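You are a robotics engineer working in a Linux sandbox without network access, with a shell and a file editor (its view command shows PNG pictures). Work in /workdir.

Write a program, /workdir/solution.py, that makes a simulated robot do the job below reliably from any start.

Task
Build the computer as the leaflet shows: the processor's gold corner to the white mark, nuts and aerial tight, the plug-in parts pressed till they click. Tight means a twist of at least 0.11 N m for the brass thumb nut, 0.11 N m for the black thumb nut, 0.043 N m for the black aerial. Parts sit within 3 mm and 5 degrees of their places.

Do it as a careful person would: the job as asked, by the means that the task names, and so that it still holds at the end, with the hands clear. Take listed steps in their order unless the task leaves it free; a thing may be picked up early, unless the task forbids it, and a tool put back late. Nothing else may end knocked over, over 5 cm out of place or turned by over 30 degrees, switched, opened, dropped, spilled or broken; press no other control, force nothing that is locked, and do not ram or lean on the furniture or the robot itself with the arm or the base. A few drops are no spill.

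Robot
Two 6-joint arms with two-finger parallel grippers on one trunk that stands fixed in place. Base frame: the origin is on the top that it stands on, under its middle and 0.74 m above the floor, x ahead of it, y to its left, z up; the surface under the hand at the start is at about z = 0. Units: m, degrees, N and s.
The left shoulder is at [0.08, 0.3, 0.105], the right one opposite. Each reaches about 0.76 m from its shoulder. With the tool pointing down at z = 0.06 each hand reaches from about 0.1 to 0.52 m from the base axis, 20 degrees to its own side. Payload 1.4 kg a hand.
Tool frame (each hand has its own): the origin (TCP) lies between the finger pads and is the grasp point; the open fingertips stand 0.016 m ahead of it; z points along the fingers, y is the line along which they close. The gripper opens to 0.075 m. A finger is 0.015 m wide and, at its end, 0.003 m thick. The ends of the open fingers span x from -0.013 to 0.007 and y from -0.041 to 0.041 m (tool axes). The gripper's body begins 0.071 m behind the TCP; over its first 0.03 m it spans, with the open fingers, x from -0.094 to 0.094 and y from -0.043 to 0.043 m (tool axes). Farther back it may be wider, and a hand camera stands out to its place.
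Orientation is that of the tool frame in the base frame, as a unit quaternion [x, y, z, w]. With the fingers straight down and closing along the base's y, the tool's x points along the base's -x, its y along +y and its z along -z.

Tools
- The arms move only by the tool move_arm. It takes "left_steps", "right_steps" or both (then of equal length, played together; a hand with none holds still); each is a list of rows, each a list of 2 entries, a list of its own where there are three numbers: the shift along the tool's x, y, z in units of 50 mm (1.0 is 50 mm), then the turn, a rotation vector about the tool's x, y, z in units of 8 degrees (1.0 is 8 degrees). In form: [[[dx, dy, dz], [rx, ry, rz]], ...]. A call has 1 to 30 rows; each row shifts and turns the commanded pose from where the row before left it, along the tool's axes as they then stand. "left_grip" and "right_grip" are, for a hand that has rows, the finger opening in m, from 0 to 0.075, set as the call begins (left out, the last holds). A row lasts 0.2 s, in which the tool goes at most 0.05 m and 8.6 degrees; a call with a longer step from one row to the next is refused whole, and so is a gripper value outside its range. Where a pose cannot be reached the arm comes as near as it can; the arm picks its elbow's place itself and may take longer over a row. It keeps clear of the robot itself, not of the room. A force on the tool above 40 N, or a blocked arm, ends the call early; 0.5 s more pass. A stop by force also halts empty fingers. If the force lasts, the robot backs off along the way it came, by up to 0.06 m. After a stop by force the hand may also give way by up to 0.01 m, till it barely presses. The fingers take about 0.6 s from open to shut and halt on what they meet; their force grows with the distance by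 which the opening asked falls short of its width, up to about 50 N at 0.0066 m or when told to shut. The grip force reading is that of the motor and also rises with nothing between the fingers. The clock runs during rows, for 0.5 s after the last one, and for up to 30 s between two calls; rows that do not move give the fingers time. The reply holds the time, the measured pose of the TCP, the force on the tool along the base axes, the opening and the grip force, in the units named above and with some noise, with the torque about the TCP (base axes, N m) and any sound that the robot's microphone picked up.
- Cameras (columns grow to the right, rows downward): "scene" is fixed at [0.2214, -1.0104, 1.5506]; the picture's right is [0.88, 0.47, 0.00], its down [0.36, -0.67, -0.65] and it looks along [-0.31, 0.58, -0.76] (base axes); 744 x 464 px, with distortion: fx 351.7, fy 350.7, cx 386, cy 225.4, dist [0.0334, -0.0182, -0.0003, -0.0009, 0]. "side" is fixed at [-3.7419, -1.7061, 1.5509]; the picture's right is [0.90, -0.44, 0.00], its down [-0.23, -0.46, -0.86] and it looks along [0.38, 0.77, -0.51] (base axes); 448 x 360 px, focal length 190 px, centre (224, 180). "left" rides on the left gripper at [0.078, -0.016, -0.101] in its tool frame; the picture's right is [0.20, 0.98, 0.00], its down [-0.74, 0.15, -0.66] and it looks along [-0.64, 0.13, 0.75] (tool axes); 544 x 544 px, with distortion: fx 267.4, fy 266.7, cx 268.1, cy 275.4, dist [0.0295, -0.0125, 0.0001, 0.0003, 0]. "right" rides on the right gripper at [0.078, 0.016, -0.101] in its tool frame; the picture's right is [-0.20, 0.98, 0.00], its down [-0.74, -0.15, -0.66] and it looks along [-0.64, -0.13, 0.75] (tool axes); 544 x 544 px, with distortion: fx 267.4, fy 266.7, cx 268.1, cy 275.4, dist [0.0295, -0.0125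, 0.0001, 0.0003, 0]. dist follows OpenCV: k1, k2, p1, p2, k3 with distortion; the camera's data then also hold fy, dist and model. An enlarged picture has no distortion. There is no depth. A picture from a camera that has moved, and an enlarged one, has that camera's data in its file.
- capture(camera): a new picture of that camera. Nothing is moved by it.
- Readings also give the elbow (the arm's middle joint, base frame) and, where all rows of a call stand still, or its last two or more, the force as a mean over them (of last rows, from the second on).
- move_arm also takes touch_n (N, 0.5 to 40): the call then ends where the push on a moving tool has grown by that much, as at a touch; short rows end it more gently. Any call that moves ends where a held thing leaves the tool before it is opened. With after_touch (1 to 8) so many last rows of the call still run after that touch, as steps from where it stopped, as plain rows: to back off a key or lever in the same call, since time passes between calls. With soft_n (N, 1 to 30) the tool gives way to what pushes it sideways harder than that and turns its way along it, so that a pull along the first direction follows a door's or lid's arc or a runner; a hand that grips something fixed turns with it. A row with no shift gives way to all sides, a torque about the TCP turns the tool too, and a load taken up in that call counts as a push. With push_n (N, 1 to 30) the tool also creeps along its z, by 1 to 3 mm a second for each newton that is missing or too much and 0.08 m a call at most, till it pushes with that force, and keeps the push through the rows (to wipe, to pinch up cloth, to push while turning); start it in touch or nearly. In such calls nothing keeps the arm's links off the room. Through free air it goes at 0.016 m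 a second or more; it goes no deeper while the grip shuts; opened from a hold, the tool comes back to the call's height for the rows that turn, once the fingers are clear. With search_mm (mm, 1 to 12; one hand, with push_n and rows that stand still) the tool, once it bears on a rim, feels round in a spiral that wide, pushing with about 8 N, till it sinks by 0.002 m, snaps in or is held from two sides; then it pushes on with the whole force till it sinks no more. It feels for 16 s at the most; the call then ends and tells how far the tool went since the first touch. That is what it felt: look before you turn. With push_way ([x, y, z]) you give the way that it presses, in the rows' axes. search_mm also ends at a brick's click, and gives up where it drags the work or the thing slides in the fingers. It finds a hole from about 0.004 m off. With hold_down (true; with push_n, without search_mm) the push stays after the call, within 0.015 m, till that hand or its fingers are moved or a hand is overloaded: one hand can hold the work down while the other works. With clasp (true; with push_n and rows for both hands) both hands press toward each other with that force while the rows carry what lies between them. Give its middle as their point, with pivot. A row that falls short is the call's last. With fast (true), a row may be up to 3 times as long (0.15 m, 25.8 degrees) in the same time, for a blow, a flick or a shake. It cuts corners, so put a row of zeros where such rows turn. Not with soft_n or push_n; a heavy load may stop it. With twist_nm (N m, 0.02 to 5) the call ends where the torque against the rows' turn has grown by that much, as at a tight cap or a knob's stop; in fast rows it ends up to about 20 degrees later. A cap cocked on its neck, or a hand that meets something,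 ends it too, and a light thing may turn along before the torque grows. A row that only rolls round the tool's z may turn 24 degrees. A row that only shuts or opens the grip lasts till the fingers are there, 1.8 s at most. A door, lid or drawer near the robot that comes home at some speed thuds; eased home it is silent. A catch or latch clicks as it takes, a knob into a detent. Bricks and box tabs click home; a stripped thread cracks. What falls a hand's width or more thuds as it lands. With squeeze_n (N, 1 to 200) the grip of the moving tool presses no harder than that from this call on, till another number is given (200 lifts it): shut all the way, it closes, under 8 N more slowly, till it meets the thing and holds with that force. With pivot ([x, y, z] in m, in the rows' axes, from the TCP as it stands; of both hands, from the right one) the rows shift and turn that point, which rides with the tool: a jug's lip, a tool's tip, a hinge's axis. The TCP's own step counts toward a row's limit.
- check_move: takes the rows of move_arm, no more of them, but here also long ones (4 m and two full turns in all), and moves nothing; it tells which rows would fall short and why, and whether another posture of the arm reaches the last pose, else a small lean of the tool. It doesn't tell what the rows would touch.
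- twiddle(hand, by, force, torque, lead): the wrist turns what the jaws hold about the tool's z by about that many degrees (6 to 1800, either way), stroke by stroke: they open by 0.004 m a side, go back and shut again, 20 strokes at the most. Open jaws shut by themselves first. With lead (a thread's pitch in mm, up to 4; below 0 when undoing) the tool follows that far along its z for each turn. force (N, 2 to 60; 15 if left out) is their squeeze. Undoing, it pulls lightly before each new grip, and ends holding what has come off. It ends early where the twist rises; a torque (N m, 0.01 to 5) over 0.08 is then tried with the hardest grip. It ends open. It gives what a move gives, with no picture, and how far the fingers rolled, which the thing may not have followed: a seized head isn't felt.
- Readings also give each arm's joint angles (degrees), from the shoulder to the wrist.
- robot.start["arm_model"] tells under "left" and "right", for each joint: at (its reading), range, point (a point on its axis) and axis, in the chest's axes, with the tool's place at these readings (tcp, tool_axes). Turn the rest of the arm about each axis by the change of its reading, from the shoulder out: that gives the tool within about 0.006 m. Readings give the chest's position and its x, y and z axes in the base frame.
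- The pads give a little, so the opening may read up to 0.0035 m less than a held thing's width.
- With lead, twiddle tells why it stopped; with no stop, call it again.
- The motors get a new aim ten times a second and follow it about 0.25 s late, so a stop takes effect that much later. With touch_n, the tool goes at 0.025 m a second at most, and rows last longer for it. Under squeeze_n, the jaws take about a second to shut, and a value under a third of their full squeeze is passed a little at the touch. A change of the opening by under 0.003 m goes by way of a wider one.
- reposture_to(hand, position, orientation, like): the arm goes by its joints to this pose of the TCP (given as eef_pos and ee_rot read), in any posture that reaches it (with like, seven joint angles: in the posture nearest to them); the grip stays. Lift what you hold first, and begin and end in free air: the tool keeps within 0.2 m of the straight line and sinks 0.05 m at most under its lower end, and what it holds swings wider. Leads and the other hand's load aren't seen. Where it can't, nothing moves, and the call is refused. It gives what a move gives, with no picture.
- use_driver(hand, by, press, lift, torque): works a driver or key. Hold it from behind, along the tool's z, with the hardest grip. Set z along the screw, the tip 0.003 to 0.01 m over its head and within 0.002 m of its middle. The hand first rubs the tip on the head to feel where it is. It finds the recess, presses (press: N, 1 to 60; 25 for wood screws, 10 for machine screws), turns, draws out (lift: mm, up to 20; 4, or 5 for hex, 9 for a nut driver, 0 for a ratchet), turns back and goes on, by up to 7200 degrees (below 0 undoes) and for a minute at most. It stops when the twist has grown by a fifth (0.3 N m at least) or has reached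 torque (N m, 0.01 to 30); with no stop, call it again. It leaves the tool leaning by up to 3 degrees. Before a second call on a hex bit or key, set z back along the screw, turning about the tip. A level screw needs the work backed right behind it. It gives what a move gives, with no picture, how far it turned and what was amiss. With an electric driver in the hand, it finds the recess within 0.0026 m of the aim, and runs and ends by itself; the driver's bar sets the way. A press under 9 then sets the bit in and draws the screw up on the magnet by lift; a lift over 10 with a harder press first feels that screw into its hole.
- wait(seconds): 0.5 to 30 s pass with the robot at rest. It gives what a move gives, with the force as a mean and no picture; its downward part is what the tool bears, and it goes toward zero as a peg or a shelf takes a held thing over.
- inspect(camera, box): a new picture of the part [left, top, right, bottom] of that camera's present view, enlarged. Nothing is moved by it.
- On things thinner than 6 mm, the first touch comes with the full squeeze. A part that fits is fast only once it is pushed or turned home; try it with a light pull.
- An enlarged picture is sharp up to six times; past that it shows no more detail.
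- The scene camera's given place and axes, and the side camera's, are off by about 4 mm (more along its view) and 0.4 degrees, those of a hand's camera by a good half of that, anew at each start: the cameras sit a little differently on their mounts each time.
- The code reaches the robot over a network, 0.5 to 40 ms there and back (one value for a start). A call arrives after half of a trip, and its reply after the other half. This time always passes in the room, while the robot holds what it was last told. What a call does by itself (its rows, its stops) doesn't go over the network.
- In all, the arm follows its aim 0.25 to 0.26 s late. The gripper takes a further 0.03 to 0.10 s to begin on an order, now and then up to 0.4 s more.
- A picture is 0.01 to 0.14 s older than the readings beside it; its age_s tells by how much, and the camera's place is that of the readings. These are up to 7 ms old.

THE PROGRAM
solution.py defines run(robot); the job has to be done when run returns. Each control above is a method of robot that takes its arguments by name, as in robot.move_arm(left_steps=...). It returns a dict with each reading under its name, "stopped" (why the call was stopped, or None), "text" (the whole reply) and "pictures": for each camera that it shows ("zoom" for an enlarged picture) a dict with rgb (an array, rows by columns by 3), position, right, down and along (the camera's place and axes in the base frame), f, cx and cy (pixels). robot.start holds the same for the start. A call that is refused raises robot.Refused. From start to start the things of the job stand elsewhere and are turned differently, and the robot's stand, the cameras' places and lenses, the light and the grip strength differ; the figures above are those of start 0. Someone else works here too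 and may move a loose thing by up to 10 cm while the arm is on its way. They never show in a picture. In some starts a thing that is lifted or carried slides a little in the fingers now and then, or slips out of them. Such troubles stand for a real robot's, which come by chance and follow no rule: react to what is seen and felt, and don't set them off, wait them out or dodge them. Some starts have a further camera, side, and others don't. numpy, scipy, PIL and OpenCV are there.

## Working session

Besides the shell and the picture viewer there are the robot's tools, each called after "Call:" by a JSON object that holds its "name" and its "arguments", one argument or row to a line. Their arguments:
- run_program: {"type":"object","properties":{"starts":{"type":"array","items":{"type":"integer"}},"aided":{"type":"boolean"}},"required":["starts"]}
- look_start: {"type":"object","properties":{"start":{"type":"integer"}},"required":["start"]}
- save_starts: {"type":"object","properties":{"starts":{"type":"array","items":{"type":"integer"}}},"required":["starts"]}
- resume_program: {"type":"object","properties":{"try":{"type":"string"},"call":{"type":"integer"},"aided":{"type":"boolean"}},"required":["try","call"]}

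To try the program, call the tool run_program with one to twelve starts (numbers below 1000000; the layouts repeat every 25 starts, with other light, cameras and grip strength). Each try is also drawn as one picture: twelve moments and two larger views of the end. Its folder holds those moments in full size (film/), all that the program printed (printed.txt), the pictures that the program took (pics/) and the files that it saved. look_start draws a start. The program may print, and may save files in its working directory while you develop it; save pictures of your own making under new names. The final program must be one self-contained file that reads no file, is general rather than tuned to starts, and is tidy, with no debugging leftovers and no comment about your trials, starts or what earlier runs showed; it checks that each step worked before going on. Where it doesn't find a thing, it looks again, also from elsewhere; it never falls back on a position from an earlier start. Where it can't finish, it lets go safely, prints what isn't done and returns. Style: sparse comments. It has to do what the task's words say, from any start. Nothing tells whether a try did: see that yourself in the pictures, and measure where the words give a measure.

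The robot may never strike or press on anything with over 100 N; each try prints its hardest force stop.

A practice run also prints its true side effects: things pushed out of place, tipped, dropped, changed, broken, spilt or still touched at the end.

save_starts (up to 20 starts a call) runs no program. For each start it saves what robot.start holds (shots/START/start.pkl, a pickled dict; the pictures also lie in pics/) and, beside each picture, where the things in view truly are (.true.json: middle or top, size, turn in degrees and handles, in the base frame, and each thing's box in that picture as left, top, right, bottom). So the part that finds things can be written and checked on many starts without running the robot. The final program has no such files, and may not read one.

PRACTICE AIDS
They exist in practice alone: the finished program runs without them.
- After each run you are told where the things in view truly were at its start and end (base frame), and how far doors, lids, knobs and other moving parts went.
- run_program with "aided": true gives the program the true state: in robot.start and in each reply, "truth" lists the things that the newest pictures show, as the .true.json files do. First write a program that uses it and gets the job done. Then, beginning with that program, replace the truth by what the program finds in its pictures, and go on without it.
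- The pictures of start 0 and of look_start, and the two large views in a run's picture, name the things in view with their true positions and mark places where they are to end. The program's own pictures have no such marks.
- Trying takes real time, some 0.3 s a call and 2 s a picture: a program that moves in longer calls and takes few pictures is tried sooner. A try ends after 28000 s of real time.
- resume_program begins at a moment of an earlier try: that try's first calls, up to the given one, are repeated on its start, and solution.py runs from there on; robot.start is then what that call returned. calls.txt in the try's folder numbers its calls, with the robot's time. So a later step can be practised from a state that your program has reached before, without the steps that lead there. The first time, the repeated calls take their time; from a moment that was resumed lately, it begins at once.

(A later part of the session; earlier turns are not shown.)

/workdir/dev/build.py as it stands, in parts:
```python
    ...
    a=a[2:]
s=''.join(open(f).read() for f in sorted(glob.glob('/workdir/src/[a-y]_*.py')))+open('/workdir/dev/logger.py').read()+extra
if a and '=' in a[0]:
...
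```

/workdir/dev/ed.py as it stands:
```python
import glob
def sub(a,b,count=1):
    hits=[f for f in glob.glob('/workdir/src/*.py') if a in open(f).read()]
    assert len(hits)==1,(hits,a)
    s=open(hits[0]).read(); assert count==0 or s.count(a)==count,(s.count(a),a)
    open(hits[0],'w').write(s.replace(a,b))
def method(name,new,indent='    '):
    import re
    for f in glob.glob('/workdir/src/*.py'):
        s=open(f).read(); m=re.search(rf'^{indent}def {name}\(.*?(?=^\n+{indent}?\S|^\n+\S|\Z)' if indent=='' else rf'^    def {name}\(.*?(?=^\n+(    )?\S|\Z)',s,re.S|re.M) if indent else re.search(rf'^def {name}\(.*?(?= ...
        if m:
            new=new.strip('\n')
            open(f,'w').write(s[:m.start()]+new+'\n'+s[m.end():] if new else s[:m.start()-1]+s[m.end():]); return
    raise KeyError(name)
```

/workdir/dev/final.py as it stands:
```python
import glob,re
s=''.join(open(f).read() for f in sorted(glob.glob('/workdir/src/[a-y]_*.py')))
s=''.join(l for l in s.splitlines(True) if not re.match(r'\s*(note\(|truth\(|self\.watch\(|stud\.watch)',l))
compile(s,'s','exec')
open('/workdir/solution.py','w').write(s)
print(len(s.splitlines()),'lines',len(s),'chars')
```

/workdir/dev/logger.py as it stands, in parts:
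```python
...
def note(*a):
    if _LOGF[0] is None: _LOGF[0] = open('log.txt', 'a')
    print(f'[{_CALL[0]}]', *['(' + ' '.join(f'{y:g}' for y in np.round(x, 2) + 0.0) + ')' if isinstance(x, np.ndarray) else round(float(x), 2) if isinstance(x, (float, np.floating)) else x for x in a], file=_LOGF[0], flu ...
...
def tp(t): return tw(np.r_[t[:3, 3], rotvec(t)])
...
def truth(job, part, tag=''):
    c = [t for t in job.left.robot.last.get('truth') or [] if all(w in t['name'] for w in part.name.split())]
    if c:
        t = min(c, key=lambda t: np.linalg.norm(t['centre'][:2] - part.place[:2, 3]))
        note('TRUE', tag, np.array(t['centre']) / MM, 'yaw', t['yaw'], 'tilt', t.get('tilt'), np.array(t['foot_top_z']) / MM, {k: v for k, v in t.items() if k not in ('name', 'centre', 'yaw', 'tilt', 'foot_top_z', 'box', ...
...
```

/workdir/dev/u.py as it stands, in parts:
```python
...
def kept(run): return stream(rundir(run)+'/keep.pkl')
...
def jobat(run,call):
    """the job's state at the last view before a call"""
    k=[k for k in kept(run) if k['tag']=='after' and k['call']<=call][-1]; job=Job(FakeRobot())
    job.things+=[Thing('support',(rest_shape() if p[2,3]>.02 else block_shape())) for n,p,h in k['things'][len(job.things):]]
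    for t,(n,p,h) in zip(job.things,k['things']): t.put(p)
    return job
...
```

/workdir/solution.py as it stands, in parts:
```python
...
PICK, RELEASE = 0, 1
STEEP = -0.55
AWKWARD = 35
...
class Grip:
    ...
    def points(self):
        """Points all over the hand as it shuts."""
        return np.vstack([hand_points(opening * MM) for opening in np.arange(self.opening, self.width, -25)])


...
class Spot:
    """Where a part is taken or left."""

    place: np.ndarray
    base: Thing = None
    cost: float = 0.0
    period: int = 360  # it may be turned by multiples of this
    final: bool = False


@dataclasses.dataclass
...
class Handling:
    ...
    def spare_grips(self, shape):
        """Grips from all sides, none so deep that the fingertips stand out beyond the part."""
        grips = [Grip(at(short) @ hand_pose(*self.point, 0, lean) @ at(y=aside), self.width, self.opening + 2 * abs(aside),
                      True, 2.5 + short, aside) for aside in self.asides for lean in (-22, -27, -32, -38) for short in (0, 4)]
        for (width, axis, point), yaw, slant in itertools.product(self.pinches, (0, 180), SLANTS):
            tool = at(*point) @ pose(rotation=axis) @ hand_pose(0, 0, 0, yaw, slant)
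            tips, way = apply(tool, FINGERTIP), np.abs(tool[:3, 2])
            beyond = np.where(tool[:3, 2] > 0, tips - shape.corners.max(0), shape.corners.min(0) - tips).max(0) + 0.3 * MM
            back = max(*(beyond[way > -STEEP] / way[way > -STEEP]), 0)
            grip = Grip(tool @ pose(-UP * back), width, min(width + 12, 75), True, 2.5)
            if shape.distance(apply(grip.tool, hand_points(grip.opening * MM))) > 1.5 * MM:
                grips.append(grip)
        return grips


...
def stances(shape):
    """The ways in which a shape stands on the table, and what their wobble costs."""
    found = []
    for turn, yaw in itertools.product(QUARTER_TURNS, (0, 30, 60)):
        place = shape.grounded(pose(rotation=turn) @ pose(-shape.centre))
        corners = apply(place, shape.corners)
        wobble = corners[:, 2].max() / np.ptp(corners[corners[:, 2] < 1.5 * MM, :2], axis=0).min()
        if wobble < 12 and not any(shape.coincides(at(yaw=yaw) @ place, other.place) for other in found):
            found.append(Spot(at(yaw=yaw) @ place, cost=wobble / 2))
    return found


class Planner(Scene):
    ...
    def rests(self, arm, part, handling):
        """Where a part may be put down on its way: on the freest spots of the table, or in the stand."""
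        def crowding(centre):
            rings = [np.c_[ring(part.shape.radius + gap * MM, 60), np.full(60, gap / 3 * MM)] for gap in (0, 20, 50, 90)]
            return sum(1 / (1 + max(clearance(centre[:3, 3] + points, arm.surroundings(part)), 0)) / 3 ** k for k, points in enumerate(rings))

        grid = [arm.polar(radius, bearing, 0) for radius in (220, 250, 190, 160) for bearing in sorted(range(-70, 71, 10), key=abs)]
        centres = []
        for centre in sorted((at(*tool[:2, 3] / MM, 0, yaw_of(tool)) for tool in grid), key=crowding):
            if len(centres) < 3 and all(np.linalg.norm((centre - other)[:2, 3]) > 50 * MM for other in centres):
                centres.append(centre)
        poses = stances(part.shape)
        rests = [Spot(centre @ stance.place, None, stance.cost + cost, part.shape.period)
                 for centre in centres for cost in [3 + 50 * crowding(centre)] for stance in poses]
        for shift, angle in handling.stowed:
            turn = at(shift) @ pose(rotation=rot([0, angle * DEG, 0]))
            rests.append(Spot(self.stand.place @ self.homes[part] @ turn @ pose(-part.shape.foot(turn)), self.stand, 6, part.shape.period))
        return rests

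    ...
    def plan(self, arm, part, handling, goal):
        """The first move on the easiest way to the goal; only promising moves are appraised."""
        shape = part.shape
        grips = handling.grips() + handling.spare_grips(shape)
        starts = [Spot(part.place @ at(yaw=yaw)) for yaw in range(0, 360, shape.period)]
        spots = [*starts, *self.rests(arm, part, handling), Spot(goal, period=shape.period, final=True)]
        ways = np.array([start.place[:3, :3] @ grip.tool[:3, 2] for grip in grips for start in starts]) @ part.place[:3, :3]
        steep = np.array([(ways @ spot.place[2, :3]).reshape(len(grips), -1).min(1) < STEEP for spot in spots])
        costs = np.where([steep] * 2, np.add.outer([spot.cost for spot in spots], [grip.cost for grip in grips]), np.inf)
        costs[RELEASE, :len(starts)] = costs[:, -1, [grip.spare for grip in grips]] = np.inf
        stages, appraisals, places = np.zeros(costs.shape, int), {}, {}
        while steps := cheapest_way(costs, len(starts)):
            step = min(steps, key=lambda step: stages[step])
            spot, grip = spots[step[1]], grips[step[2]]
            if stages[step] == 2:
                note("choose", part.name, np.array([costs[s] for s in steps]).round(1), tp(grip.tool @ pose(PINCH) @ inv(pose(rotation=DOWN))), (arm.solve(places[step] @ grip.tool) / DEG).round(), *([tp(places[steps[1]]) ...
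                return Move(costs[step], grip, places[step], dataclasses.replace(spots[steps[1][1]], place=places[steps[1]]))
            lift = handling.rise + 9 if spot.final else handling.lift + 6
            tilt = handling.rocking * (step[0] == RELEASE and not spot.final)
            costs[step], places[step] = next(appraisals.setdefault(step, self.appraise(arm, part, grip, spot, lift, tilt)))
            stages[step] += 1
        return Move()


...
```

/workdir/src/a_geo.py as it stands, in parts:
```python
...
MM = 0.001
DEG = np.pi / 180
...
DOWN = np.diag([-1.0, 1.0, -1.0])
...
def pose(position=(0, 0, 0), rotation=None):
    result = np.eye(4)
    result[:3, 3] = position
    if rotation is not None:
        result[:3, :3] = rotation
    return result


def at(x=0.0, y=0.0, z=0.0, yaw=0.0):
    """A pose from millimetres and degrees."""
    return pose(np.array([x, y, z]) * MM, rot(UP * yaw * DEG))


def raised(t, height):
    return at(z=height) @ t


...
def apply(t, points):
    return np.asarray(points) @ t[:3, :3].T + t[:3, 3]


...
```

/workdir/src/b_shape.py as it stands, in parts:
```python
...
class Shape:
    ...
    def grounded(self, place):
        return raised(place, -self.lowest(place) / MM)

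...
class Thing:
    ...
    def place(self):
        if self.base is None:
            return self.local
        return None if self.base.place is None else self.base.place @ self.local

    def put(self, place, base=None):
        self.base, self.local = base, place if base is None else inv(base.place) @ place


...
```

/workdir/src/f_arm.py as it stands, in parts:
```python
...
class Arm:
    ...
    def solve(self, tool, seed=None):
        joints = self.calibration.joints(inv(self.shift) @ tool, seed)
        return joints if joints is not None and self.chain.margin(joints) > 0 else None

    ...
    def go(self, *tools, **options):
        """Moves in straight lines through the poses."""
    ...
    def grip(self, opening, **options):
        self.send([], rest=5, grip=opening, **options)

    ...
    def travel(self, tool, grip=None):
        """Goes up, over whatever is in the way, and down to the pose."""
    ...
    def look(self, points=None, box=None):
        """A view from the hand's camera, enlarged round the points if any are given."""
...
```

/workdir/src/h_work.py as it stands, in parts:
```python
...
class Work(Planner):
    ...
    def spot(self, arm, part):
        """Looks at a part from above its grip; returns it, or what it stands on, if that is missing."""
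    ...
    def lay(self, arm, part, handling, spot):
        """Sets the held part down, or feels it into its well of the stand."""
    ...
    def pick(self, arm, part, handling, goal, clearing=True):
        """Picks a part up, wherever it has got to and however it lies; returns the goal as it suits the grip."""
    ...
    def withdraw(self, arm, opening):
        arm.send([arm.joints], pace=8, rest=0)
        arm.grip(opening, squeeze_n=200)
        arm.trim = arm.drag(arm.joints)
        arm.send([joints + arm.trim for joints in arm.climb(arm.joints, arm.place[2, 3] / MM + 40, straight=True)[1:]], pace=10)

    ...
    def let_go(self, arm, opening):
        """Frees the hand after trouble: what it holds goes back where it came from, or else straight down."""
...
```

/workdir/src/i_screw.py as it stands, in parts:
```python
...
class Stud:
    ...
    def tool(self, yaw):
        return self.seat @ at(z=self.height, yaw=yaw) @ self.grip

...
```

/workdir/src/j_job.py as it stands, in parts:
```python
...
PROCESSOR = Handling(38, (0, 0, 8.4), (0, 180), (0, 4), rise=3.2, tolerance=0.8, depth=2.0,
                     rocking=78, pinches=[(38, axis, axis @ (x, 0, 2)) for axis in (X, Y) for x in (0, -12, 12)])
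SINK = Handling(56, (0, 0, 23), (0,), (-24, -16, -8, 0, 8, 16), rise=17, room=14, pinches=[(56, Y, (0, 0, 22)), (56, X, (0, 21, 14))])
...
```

```bash
cd /workdir; python - <<'E'
import sys; sys.path.insert(0,'/workdir/dev')
from ed import *
sub('''rocking=78, pinches=[(38, axis, axis @ (x, 0, 2)) for axis in (X, Y) for x in (0, -12, 12)])''','''rocking=76, pinches=[(38, X, (0, 0, 2)), (38, Y, (0, 0, 2))])''')
sub('STEEP = -0.55','STEEP = -0.45')
sub('''back = max(*(beyond[way > -STEEP] / way[way > -STEEP]), 0)''','''back = max(*(beyond[way > 0.55] / way[way > 0.55]), 0)''')
sub('tilt / 10)','tilt / 2.3)')
sub('''    final: bool = False
''','''    final: bool = False
    tipping: float = 0.0  # the tilt beyond which it falls over
''')
sub('''found.append(Spot(at(yaw=yaw) @ place, cost=wobble / 2))''','''found.append(Spot(at(yaw=yaw) @ place, cost=wobble / 2, tipping=np.arctan(1 / wobble) / DEG))''')
sub('''Spot(centre @ stance.place, None, stance.cost + cost, part.shape.period)''','''Spot(centre @ stance.place, None, stance.cost + cost, part.shape.period, tipping=stance.tipping)''')
sub('''        steep = [slopes < STEEP, slopes < np.cos(np.arccos(STEEP) - handling.rocking * DEG)]
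''','''        tilts = np.outer((0, handling.rocking), [handling.rocking < spot.tipping for spot in spots])
        steep = slopes < np.cos(np.arccos(STEEP) - tilts[..., None] * DEG)
''')
sub('''            tilt = handling.rocking * (step[0] == RELEASE and not spot.final)
''','')
sub('''spot, lift, tilt)))''','''spot, lift, tilts[step[:2]])))''')
E
./py <<'E'
import time,u
job=jobat('040_start218',409); arm=job.left; part=job.processor
goal=job.board.place@at(0.2,28.3,5.4)
for y,yaw in ((410,-16),(400,10),(400,30),(400,55)):
    part.put(part.shape.grounded(at(344,y,0,yaw)@pose(rotation=DOWN))); t=time.time()
    m=job.plan(arm,part,PROCESSOR,goal); print(yaw,m.cost,round(time.time()-t))
    if m.grip:
        P=m.grip.points[m.grip.points[:,2]<-.005]
        print('  clear',[round(apply(p@m.grip.tool,P)[:,2].min()/MM,1) for p in (m.start,m.end.place)],(arm.solve(m.end.place@m.grip.tool)/DEG).round())
E
```

```text
choose processor [1.5, 13.0, 5.8, 2.8] [-0.0, -7.71, -6.56, 102.8, 102.8, -39.46] [-5.0, 1.0, 134.0, 29.0, 129.0, 63.0] [145.41, 535.02, 51.36, -72.7, -26.46, 33.87] 76 4
-16 1.5245520677119864 1
  clear [np.float64(16.5), np.float64(2.9)] [-25.  17. 136.  54. 149. -60.]
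choose processor [1.9, 13.0, 5.8, 2.8] [-0.0, -7.71, -6.56, 102.8, 102.8, -39.46] [-2.0, 15.0, 116.0, 57.0, 132.0, 101.0] [145.41, 535.02, 51.36, -72.7, -26.46, 33.87] 112 4
10 1.8552894847966606 1
  clear [np.float64(16.5), np.float64(2.9)] [-25.  17. 136.  54. 149. -60.]
choose processor [2.4, 13.0, 6.4, 2.8] [7.71, 0.0, -6.56, 0.0, 138.0, 0.0] [-15.0, -15.0, 151.0, 4.0, 100.0, 11.0] [145.41, 535.02, 51.36, -33.03, -70.83, -42.27] 78 4
30 2.3706927522714603 1
  clear [np.float64(16.5), np.float64(2.9)] [-25.  17. 136.  54. 149. -60.]
choose processor [1.7, 13.0, 6.4, 2.8] [7.71, 0.0, -6.56, 0.0, 138.0, 0.0] [-6.0, -8.0, 143.0, 15.0, 120.0, 40.0] [145.41, 535.02, 51.36, -33.03, -70.83, -42.27] 78 4
55 1.7474893017113586 1
  clear [np.float64(16.5), np.float64(2.9)] [-25.  17. 136.  54. 149. -60.]
```

```bash
cd /workdir; grep -c state dev/logger.py; ./py <<'E'
print({k['tag'] for k in kept('040_start218')})
E
cat > dev/x_flip.py <<'E'


def x_flip(job):
    if 'perform' in job.__dict__: return
    def perform2(arm, part, handling, base, seat, *a):
        goal = job.frame.place @ at(0, 83, 17)
        for n in range(2):
            try:
                grip = [g for g in handling.spare_grips(part.shape) if abs(g.tool[2, 2] + 0.743) < 0.01 and g.tool[2, 0] < 0]
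                h = dataclasses.replace(handling); h.grips = lambda: [dataclasses.replace(g, spare=False) for g in grip]
                P = at(150, 520, 0, 70)
                P = job.pick(arm, part, h, P)
                T = arm.calibration.tool(np.array([-25, 17, 136, 54, 149, -60.]) * DEG)
                arm.travel(raised(T, 30)); arm.go(raised(T, 5), pace=6)
                note('DROP', part.name, tp(part.place))
                part.base = part.local = None
                arm.grip(55, squeeze_n=200); job.withdraw(arm, 55)
            except Trouble as t:
                print('SETUP', t); job.let_go(arm, handling.opening)
            for k in range(4):
                try:
                    job.pick(arm, part, handling, goal)
                    arm.look(); truth(job, part, 'HELD')
                    job.lay(arm, part, handling, job.origin)
                    print('OK', part.name, _TIME[0]); break
                except Trouble as t:
                    note('RETRY', str(t)); print('RETRY', t); job.let_go(arm, handling.opening)
    job.perform = perform2
E
python dev/build.py --x dev/x_flip.py x_flip processor
```

```text
0
{'after', 'view'}
```

Call:
{"name": "run_program", "arguments": {
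  "starts": [218,101],
  "aided": true
}}

```text
start 218: the program ran to its end; ended at 507 s after 375 calls; force stops 0; side effects: none; picture: runs/041_start218/film.png
truly, at the start (base frame, m): main board middle [0.424, 0.261, 0.05], turned -91.0 degrees; processor middle [0.339, 0.463, 0.018], turned -11.0 degrees; heat sink middle [0.168, 0.206, 0.02], turned -16.0 degrees; power supply middle [0.188, -0.176, 0.023], turned 5.0 degrees; memory stick middle [0.434, -0.21, 0.025], turned -97.0 degrees; disk drive middle [0.486, -0.322, 0.058], turned -97.0 degrees; brass thumb nut middle [0.347, -0.422, 0.008], turned -63.0 degrees; memory stick middle [0.429, -0.246, 0.025], turned -97.0 degrees; disk drive middle [0.445, -0.316, 0.058], turned -97.0 degrees; network card middle [0.397, -0.309, 0.039], turned -97.0 degrees; orange boot stick middle [0.361, -0.28, 0.034], turned -97.0 degrees; black aerial middle [0.354, -0.329, 0.058], turned -97.0 degrees; parts stand middle [0.426, -0.276, 0.013], turned -97.0 degrees; board rest middle [0.424, 0.261, 0.011], turned -91.0 degrees; pink block middle [0.339, 0.463, 0.008], turned -101.0 degrees; computer frame middle [0.35, 0.0, 0.016], turned -90.0 degrees
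truly, at the end (base frame, m): main board middle [0.424, 0.261, 0.05], turned -91.0 degrees; processor middle [0.112, 0.522, 0.002], turned -111.0 degrees; heat sink middle [0.168, 0.206, 0.02], turned -16.0 degrees; power supply middle [0.188, -0.176, 0.023], turned 5.0 degrees; disk drive middle [0.486, -0.322, 0.058], turned -97.0 degrees; brass thumb nut middle [0.347, -0.422, 0.008], turned -63.0 degrees; black thumb nut middle [0.239, -0.368, 0.008], turned -69.0 degrees; disk drive middle [0.445, -0.316, 0.058], turned -97.0 degrees; cooling fan middle [0.217, 0.334, 0.008], turned -98.0 degrees; network card middle [0.397, -0.309, 0.039], turned -97.0 degrees; orange boot stick middle [0.361, -0.28, 0.034], turned -97.0 degrees; black aerial middle [0.354, -0.329, 0.058], turned -97.0 degrees; pink block middle [0.339, 0.463, 0.008], turned -101.0 degrees; board rest middle [0.424, 0.261, 0.011], turned -91.0 degrees; parts stand middle [0.426, -0.276, 0.013], turned -97.0 degrees
OK processor 362.5
SETUP the processor slipped out of the fingers
OK processor 503.1
The computer is built.

start 101: the program ran to its end; ended at 553 s after 387 calls; force stops 0; side effects: none; picture: runs/041_start101/film.png
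truly, at the start (base frame, m): main board middle [0.415, 0.258, 0.05], turned -88.0 degrees; processor middle [0.356, 0.468, 0.018], turned 26.0 degrees; power supply middle [0.16, -0.19, 0.023], turned -22.0 degrees; memory stick middle [0.417, -0.219, 0.025], turned -85.0 degrees; disk drive middle [0.491, -0.317, 0.058], turned -85.0 degrees; black thumb nut middle [0.289, -0.416, 0.008], turned -112.0 degrees; memory stick middle [0.42, -0.255, 0.025], turned -85.0 degrees; disk drive middle [0.45, -0.32, 0.058], turned -85.0 degrees; cooling fan middle [0.231, 0.251, 0.008], turned -92.0 degrees; network card middle [0.402, -0.324, 0.039], turned -85.0 degrees; orange boot stick middle [0.36, -0.302, 0.034], turned -85.0 degrees; black aerial middle [0.364, -0.352, 0.058], turned -85.0 degrees; board rest middle [0.415, 0.258, 0.011], turned -88.0 degrees; parts stand middle [0.422, -0.285, 0.013], turned -85.0 degrees; pink block middle [0.356, 0.468, 0.008], turned -64.0 degrees; computer frame middle [0.35, 0.0, 0.016], turned -90.0 degrees
truly, at the end (base frame, m): main board middle [0.415, 0.258, 0.05], turned -88.0 degrees; processor middle [0.154, 0.502, 0.002], turned -108.0 degrees; power supply middle [0.16, -0.19, 0.023], turned -22.0 degrees; black thumb nut middle [0.212, -0.363, 0.008], turned -62.0 degrees; disk drive middle [0.491, -0.317, 0.058], turned -85.0 degrees; black thumb nut middle [0.289, -0.416, 0.008], turned -112.0 degrees; memory stick middle [0.42, -0.255, 0.025], turned -85.0 degrees; disk drive middle [0.45, -0.32, 0.058], turned -85.0 degrees; cooling fan middle [0.231, 0.251, 0.008], turned -92.0 degrees; network card middle [0.402, -0.324, 0.039], turned -85.0 degrees; orange boot stick middle [0.36, -0.302, 0.034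], turned -85.0 degrees; black aerial middle [0.364, -0.352, 0.058], turned -85.0 degrees; pink block middle [0.356, 0.468, 0.008], turned -64.0 degrees; parts stand middle [0.422, -0.285, 0.013], turned -85.0 degrees; board rest middle [0.415, 0.258, 0.011], turned -88.0 degrees
OK processor 330.1
OK processor 550.0
The computer is built.
```

```bash
cd /workdir && ls runs | tail -8 && grep -h "examine\|TRUE\|choose\|RETRY\|OK \|FAIL" runs/041_start*/log.txt | cut -c1-200 | head -80
```

```text
040_start217
040_start218
040_start219
040_start220
040_start221
040_start222
041_start101
041_start218
[74] choose processor (1.9 4.5) (-7.71 0 10.56 0 -42 0) (-15 21 105 61 130 101) 6 2
[119] examine processor 0.59 331 (165.24 486.42 4.86 82.71 156.38 -0.69)
[119] TRUE  (160 484 2) yaw -145.0 tilt 180 (0 4) 
[125] choose processor (1.4 13 5.8 0.6) (-7.71 0 -6.56 -168.04 0 64.51) (-38 -14 145 46 131 87) (184.9 516.61 51.36 -77.5 44.74 99.19) 116 4
[176] examine processor 0.25 811 (185.28 515.75 50.51 87.81 -73.73 62.36)
[200] examine processor 0.78 1243 (185.09 508.15 -0.87 -1.63 0.58 95.75)
[200] TRUE  (180 505 2) yaw 6.0 tilt 0 (0 4) 
[202] choose processor (0.4 0.6) (0 0 8.4 0 -4 0) (-66 2 126 46 91 31) 6 2
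[214] TRUE HELD (180 505 23) yaw 7.0 tilt 0 (20 25) 
[233] choose processor (1.6 4.5) (-7.71 0 10.56 0 -42 0) (-44 -26 154 21 121 44) 6 2
[279] examine processor 0.67 274 (182.81 520.85 6.42 -162.87 -74.66 -2.14)
[279] TRUE  (178 518 2) yaw -130.0 tilt 180 (0 4) 
[285] choose processor (1.7 13 5.8 0.6) (0 7.71 -6.56 -102.8 102.8 39.46) (-42 2 130 53 131 101) (184.9 516.61 51.36 58.86 58.86 75.34) 116 4
[328] examine processor 0.07 659 (183.26 512.42 51.1 123.65 8.89 128.79)
[352] examine processor 0.8 1271 (159.58 504.54 -1.04 0.57 -0.32 -18.07)
[352] TRUE  (154 502 2) yaw -108.0 tilt 0 (0 4) 
[354] choose processor (0.4 0.6) (0 0 8.4 0 -4 0) (-59 -5 133 49 85 -76) 8 2
[368] TRUE HELD (155 503 22) yaw -108.0 tilt 0 (19 24) 
[74] choose processor (1.4 1.8) (0 7.71 10.56 -32.85 -32.85 -85.58) (-41 -2 134 23 59 -42) 3 2
[120] examine processor 0.56 302 (148.2 518.27 6.6 -162.5 74.36 -4.3)
[120] TRUE  (155 520 2) yaw 131.0 tilt 180 (0 4) 
[126] choose processor (1.5 13 6.1 0.7) (7.71 0 -6.56 0 138 0) (-42 -3 137 48 133 89) (145.41 535.02 51.36 -33.03 -70.83 -42.27) 114 4
[177] examine processor 0.19 604 (143.93 537.86 52.4 -47.08 -84.04 -43.83)
[201] examine processor 0.75 1242 (161.87 529.09 0.42 -0.76 0.3 -148.24)
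[201] TRUE  (169 530 2) yaw 121.0 tilt 0 (0 4) 
[207] choose processor (0.4 5.9 5.9 0.6) (0 0 8.4 6.28 0 179.89) (-59 8 121 50 89 -26) (145.41 535.02 0 0 0 -20) 112 4
[237] choose processor (0.4 0.6) (0 0 8.4 0 -4 0) (-59 3 126 53 87 -78) 8 2
[251] TRUE HELD (154 536 22) yaw -111.0 tilt 0 (19 24) 
[270] choose processor (1.9 4.4) (-7.71 0 10.56 0 -42 0) (-85 11 122 64 52 -109) 5 2
[312] examine processor 0.74 1271 (106.8 521.09 -0.22 -0.92 1.1 68.94)
[312] TRUE  (114 522 2) yaw -112.0 tilt 0 (0 4) 
[314] choose processor (0.4 0.6) (0 0 8.4 0 -4 0) (-72 3 126 49 91 -2) 6 2
[342] examine processor 0.74 1271 (107.13 521.52 -0.64 0.72 -0.71 -20.89)
[342] TRUE  (114 522 2) yaw -112.0 tilt 0 (0 4) 
[344] choose processor (0.4 0.6) (0 0 8.4 0 -4 0) (-65 -3 132 53 87 -85) 8 2
[356] TRUE HELD (114 523 22) yaw -111.0 tilt 0 (19 24) 
```

```bash
cd /workdir && cat dev/x_flip.py && cat dev/x_tumble.py && wc -l src/*.py
```

```text
def x_flip(job):
    if 'perform' in job.__dict__: return
    def perform2(arm, part, handling, base, seat, *a):
        goal = job.frame.place @ at(0, 83, 17)
        for n in range(2):
            try:
                grip = [g for g in handling.spare_grips(part.shape) if abs(g.tool[2, 2] + 0.743) < 0.01 and g.tool[2, 0] < 0]
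                h = dataclasses.replace(handling); h.grips = lambda: [dataclasses.replace(g, spare=False) for g in grip]
                P = at(150, 520, 0, 70)
                P = job.pick(arm, part, h, P)
                T = arm.calibration.tool(np.array([-25, 17, 136, 54, 149, -60.]) * DEG)
                arm.travel(raised(T, 30)); arm.go(raised(T, 5), pace=6)
                note('DROP', part.name, tp(part.place))
                part.base = part.local = None
                arm.grip(55, squeeze_n=200); job.withdraw(arm, 55)
            except Trouble as t:
                print('SETUP', t); job.let_go(arm, handling.opening)
            for k in range(4):
                try:
                    job.pick(arm, part, handling, goal)
                    arm.look(); truth(job, part, 'HELD')
                    job.lay(arm, part, handling, job.origin)
                    print('OK', part.name, _TIME[0]); break
                except Trouble as t:
                    note('RETRY', str(t)); print('RETRY', t); job.let_go(arm, handling.opening)
    job.perform = perform2


def x_tumble(job):
    if 'perform' in job.__dict__: return
    rng = np.random.default_rng(int(abs(job.left.robot.start['pictures']['scene']['position'][0]) * 1e4))
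    done = set()
    def perform2(arm, part, handling, base, seat, *a):
        if part in done: return
        done.add(part)
        h, goal = dataclasses.replace(handling, leans=(8,)), job.frame.place @ at(77, -22, 11.1)
        try:
            job.pick(arm, part, h, goal); home = job.origin
            p = home.place[:3, 3]
            arm.travel(arm.polar(max(arm.radius(p), 170) + rng.uniform(0, 15), arm.bearing(p) + rng.uniform(-5, 15), rng.uniform(60, 110), rng.uniform(20, 50)))
            note('DROP', part.name, tp(part.place))
            part.base = part.local = None
            arm.grip(40, squeeze_n=200)
        except Trouble as t:
            print('SETUP', t); job.let_go(arm, h.opening); return
        for k in range(4):
            try:
                job.pick(arm, part, h, goal)
                arm.look(); truth(job, part, 'HELD')
                job.lay(arm, part, h, job.origin)
                print('OK', part.name, _TIME[0]); return
            except Trouble as t:
                note('RETRY', str(t)); print('RETRY', t); job.let_go(arm, h.opening)
        print('FAILED')
    job.perform = perform2
    99 src/a_geo.py
   200 src/b_shape.py
   161 src/c_things.py
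   228 src/d_vision.py
    94 src/d_vision2.py
   133 src/e_chain.py
   285 src/f_arm.py
   199 src/g_scene.py
   224 src/g_scene2.py
   241 src/h_work.py
   147 src/i_screw.py
    88 src/j_job.py
  2099 total
```

```bash
cd /workdir && python dev/build.py --x dev/x_tumble.py x_tumble nut
```

```text
(no output)
```

Call:
{"name": "run_program", "arguments": {
  "starts": [102,103,104],
  "aided": true
}}

```text
start 102: the program ran to its end; ended at 822 s after 656 calls; force stops 0; side effects: none; picture: runs/042_start102/film.png
truly, at the start (base frame, m): main board middle [0.393, 0.286, 0.05], turned -93.0 degrees; processor middle [0.443, 0.437, 0.018], turned 5.0 degrees; heat sink middle [0.227, 0.233, 0.02], turned -15.0 degrees; power supply middle [0.178, -0.188, 0.023], turned -5.0 degrees; black thumb nut middle [0.275, -0.351, 0.008], turned -74.0 degrees; memory stick middle [0.418, -0.238, 0.025], turned -94.0 degrees; disk drive middle [0.478, -0.346, 0.058], turned -94.0 degrees; brass thumb nut middle [0.325, -0.46, 0.008], turned -90.0 degrees; black thumb nut middle [0.373, -0.434, 0.008], turned -84.0 degrees; memory stick middle [0.416, -0.274, 0.025], turned -94.0 degrees; disk drive middle [0.436, -0.343, 0.058], turned -94.0 degrees; cooling fan middle [0.203, 0.39, 0.008], turned -98.0 degrees; network card middle [0.388, -0.339, 0.039], turned -94.0 degrees; orange boot stick middle [0.35, -0.311, 0.034], turned -94.0 degrees; black aerial middle [0.347, -0.361, 0.058], turned -94.0 degrees; parts stand middle [0.414, -0.303, 0.013], turned -94.0 degrees
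truly, at the end (base frame, m): main board middle [0.393, 0.286, 0.05], turned -93.0 degrees; processor middle [0.443, 0.437, 0.018], turned 5.0 degrees; heat sink middle [0.227, 0.233, 0.02], turned -15.0 degrees; power supply middle [0.178, -0.188, 0.023], turned -5.0 degrees; brass thumb nut middle [0.252, -0.462, 0.008], turned -76.0 degrees; black thumb nut middle [0.296, -0.321, 0.008], turned -8.0 degrees; memory stick middle [0.418, -0.238, 0.025], turned -94.0 degrees; disk drive middle [0.478, -0.346, 0.058], turned -94.0 degrees; brass thumb nut middle [0.145, -0.535, 0.008], turned -17.0 degrees; black thumb nut middle [0.184, -0.403, 0.008], turned -121.0 degrees; memory stick middle [0.416, -0.274, 0.025], turned -94.0 degrees; disk drive middle [0.436, -0.343, 0.058], turned -94.0 degrees; cooling fan middle [0.203, 0.39, 0.008], turned -98.0 degrees; network card middle [0.388, -0.339, 0.039], turned -94.0 degrees; orange boot stick middle [0.35, -0.311, 0.034], turned -94.0 degrees; black aerial middle [0.347, -0.361, 0.058], turned -94.0 degrees
OK brass nut 259.2
OK brass nut 453.4
OK black nut 717.3
OK black nut 816.0
The computer is built.

start 103: the program ran to its end; ended at 4119 s after 2430 calls; force stops 0; side effects: none; picture: runs/042_start103/film.png
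truly, at the start (base frame, m): main board middle [0.428, 0.267, 0.05], turned -85.0 degrees; processor middle [0.385, 0.468, 0.018], turned -3.0 degrees; heat sink middle [0.142, 0.14, 0.02], turned -19.0 degrees; power supply middle [0.243, -0.234, 0.023], turned 8.0 degrees; memory stick middle [0.409, -0.223, 0.025], turned -83.0 degrees; disk drive middle [0.488, -0.318, 0.058], turned -83.0 degrees; black thumb nut middle [0.288, -0.437, 0.008], turned -74.0 degrees; memory stick middle [0.414, -0.259, 0.025], turned -83.0 degrees; disk drive middle [0.446, -0.323, 0.058], turned -83.0 degrees; cooling fan middle [0.305, 0.411, 0.008], turned -74.0 degrees; network card middle [0.399, -0.328, 0.039], turned -83.0 degrees; orange boot stick middle [0.356, -0.309, 0.034], turned -83.0 degrees; black aerial middle [0.362, -0.358, 0.058], turned -83.0 degrees; board rest middle [0.428, 0.267, 0.011], turned -85.0 degrees; parts stand middle [0.418, -0.288, 0.013], turned -83.0 degrees; pink block middle [0.385, 0.468, 0.008], turned -93.0 degrees
truly, at the end (base frame, m): main board middle [0.428, 0.267, 0.05], turned -85.0 degrees; heat sink middle [0.142, 0.14, 0.02], turned -19.0 degrees; power supply middle [0.134, -0.505, 0.038], turned 19.0 degrees; black thumb nut middle [0.124, -0.115, 0.008], turned -30.0 degrees; memory stick middle [0.409, -0.223, 0.025], turned -83.0 degrees; disk drive middle [0.488, -0.318, 0.058], turned -83.0 degrees; brass thumb nut middle [0.228, -0.619, 0.008], turned 3.0 degrees; black thumb nut middle [0.429, -0.382, 0.012], turned 54.0 degrees; memory stick middle [0.414, -0.259, 0.025], turned -83.0 degrees; disk drive middle [0.446, -0.323, 0.058], turned -83.0 degrees; cooling fan middle [0.305, 0.411, 0.008], turned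 -74.0 degrees; network card middle [0.399, -0.328, 0.039], turned -83.0 degrees; orange boot stick middle [0.356, -0.309, 0.034], turned -83.0 degrees; black aerial middle [0.362, -0.358, 0.058], turned -83.0 degrees; parts stand middle [0.418, -0.288, 0.013], turned -83.0 degrees; board rest middle [0.428, 0.267, 0.011], turned -85.0 degrees
OK brass nut 195.6
OK brass nut 634.2
RETRY there is no way to grip the black nut
RETRY there is no way to grip the black nut
RETRY there is no way to grip the black nut
RETRY there is no way to grip the black nut
FAILED
RETRY the black nut could not be picked up
RETRY the black nut could not be picked up
RETRY the black nut could not be picked up
OK black nut 4114.5
The computer is built.

start 104: the program ran to its end; ended at 2312 s after 1448 calls; force stops 0; side effects: none; picture: runs/042_start104/film.png
truly, at the start (base frame, m): main board middle [0.393, 0.271, 0.05], turned -90.0 degrees; processor middle [0.36, 0.431, 0.018], turned 35.0 degrees; heat sink middle [0.197, 0.247, 0.02], turned 28.0 degrees; power supply middle [0.159, -0.134, 0.023], turned -29.0 degrees; black thumb nut middle [0.291, -0.352, 0.008], turned -86.0 degrees; memory stick middle [0.422, -0.216, 0.025], turned -93.0 degrees; disk drive middle [0.483, -0.323, 0.058], turned -93.0 degrees; black thumb nut middle [0.387, -0.445, 0.008], turned -111.0 degrees; memory stick middle [0.42, -0.252, 0.025], turned -93.0 degrees; disk drive middle [0.441, -0.321, 0.058], turned -93.0 degrees; network card middle [0.393, -0.317, 0.039], turned -93.0 degrees; orange boot stick middle [0.354, -0.29, 0.034], turned -93.0 degrees; black aerial middle [0.352, -0.34, 0.058], turned -93.0 degrees; board rest middle [0.393, 0.271,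 0.011], turned -90.0 degrees; parts stand middle [0.419, -0.282, 0.013], turned -93.0 degrees; pink block middle [0.36, 0.431, 0.008], turned -55.0 degrees
truly, at the end (base frame, m): main board middle [0.393, 0.271, 0.05], turned -90.0 degrees; power supply middle [0.145, -0.538, 0.038], turned 19.0 degrees; brass thumb nut middle [0.252, -0.462, 0.008], turned -179.0 degrees; black thumb nut middle [0.208, -0.354, 0.008], turned -42.0 degrees; memory stick middle [0.422, -0.216, 0.025], turned -93.0 degrees; disk drive middle [0.483, -0.323, 0.058], turned -93.0 degrees; memory stick middle [0.42, -0.252, 0.025], turned -93.0 degrees; disk drive middle [0.441, -0.321, 0.058], turned -93.0 degrees; network card middle [0.393, -0.317, 0.039], turned -93.0 degrees; orange boot stick middle [0.354, -0.29, 0.034], turned -93.0 degrees; black aerial middle [0.359, -0.344, 0.058], turned -97.0 degrees; board rest middle [0.393, 0.271, 0.011], turned -90.0 degrees; parts stand middle [0.419, -0.282, 0.013], turned -93.0 degrees
OK brass nut 465.9
RETRY something is in the way at the brass nut
OK brass nut 624.6
OK black nut 2134.8
OK black nut 2306.3
The computer is built.
```

```bash
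cd /workdir && python dev/final.py && python dev/lint.py solution.py; wc -l solution.py; grep -n "truth\|note(\|open(\|_TIME\|x_flip\|x_tumble" solution.py | head; cp solution.py solution_043.py; rm -rf src_bak_1250; cp -r src src_bak_1250
```

```text
2072 lines 107769 chars
unused local radius in ring
unused local x in rect
unused local y in rect
unused local dx in rect
unused local dy in rect
unused local z in rect
unused local size in lookalikes
unused local opening in finger_shape
unused local side in finger_shape
unused local opening in finger_blocks
unused local sections in finger_blocks
unused local side in finger_blocks
unused local z in finger_blocks
unused local thick in finger_blocks
unused local ys in hand_points
unused local zs in hand_points
unused local views in candidates
unused local height in candidates
unused local corner in candidates
unused local known in __init__
unused local without in surroundings
unused local points in swept
unused local thing in around
unused local prior in refine
unused local poses in rests
unused local lift in appraise
unused local turns in appraise
unused local ways in plan
unused: ['run']
self/arm attrs never set: []
2072 solution.py
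```

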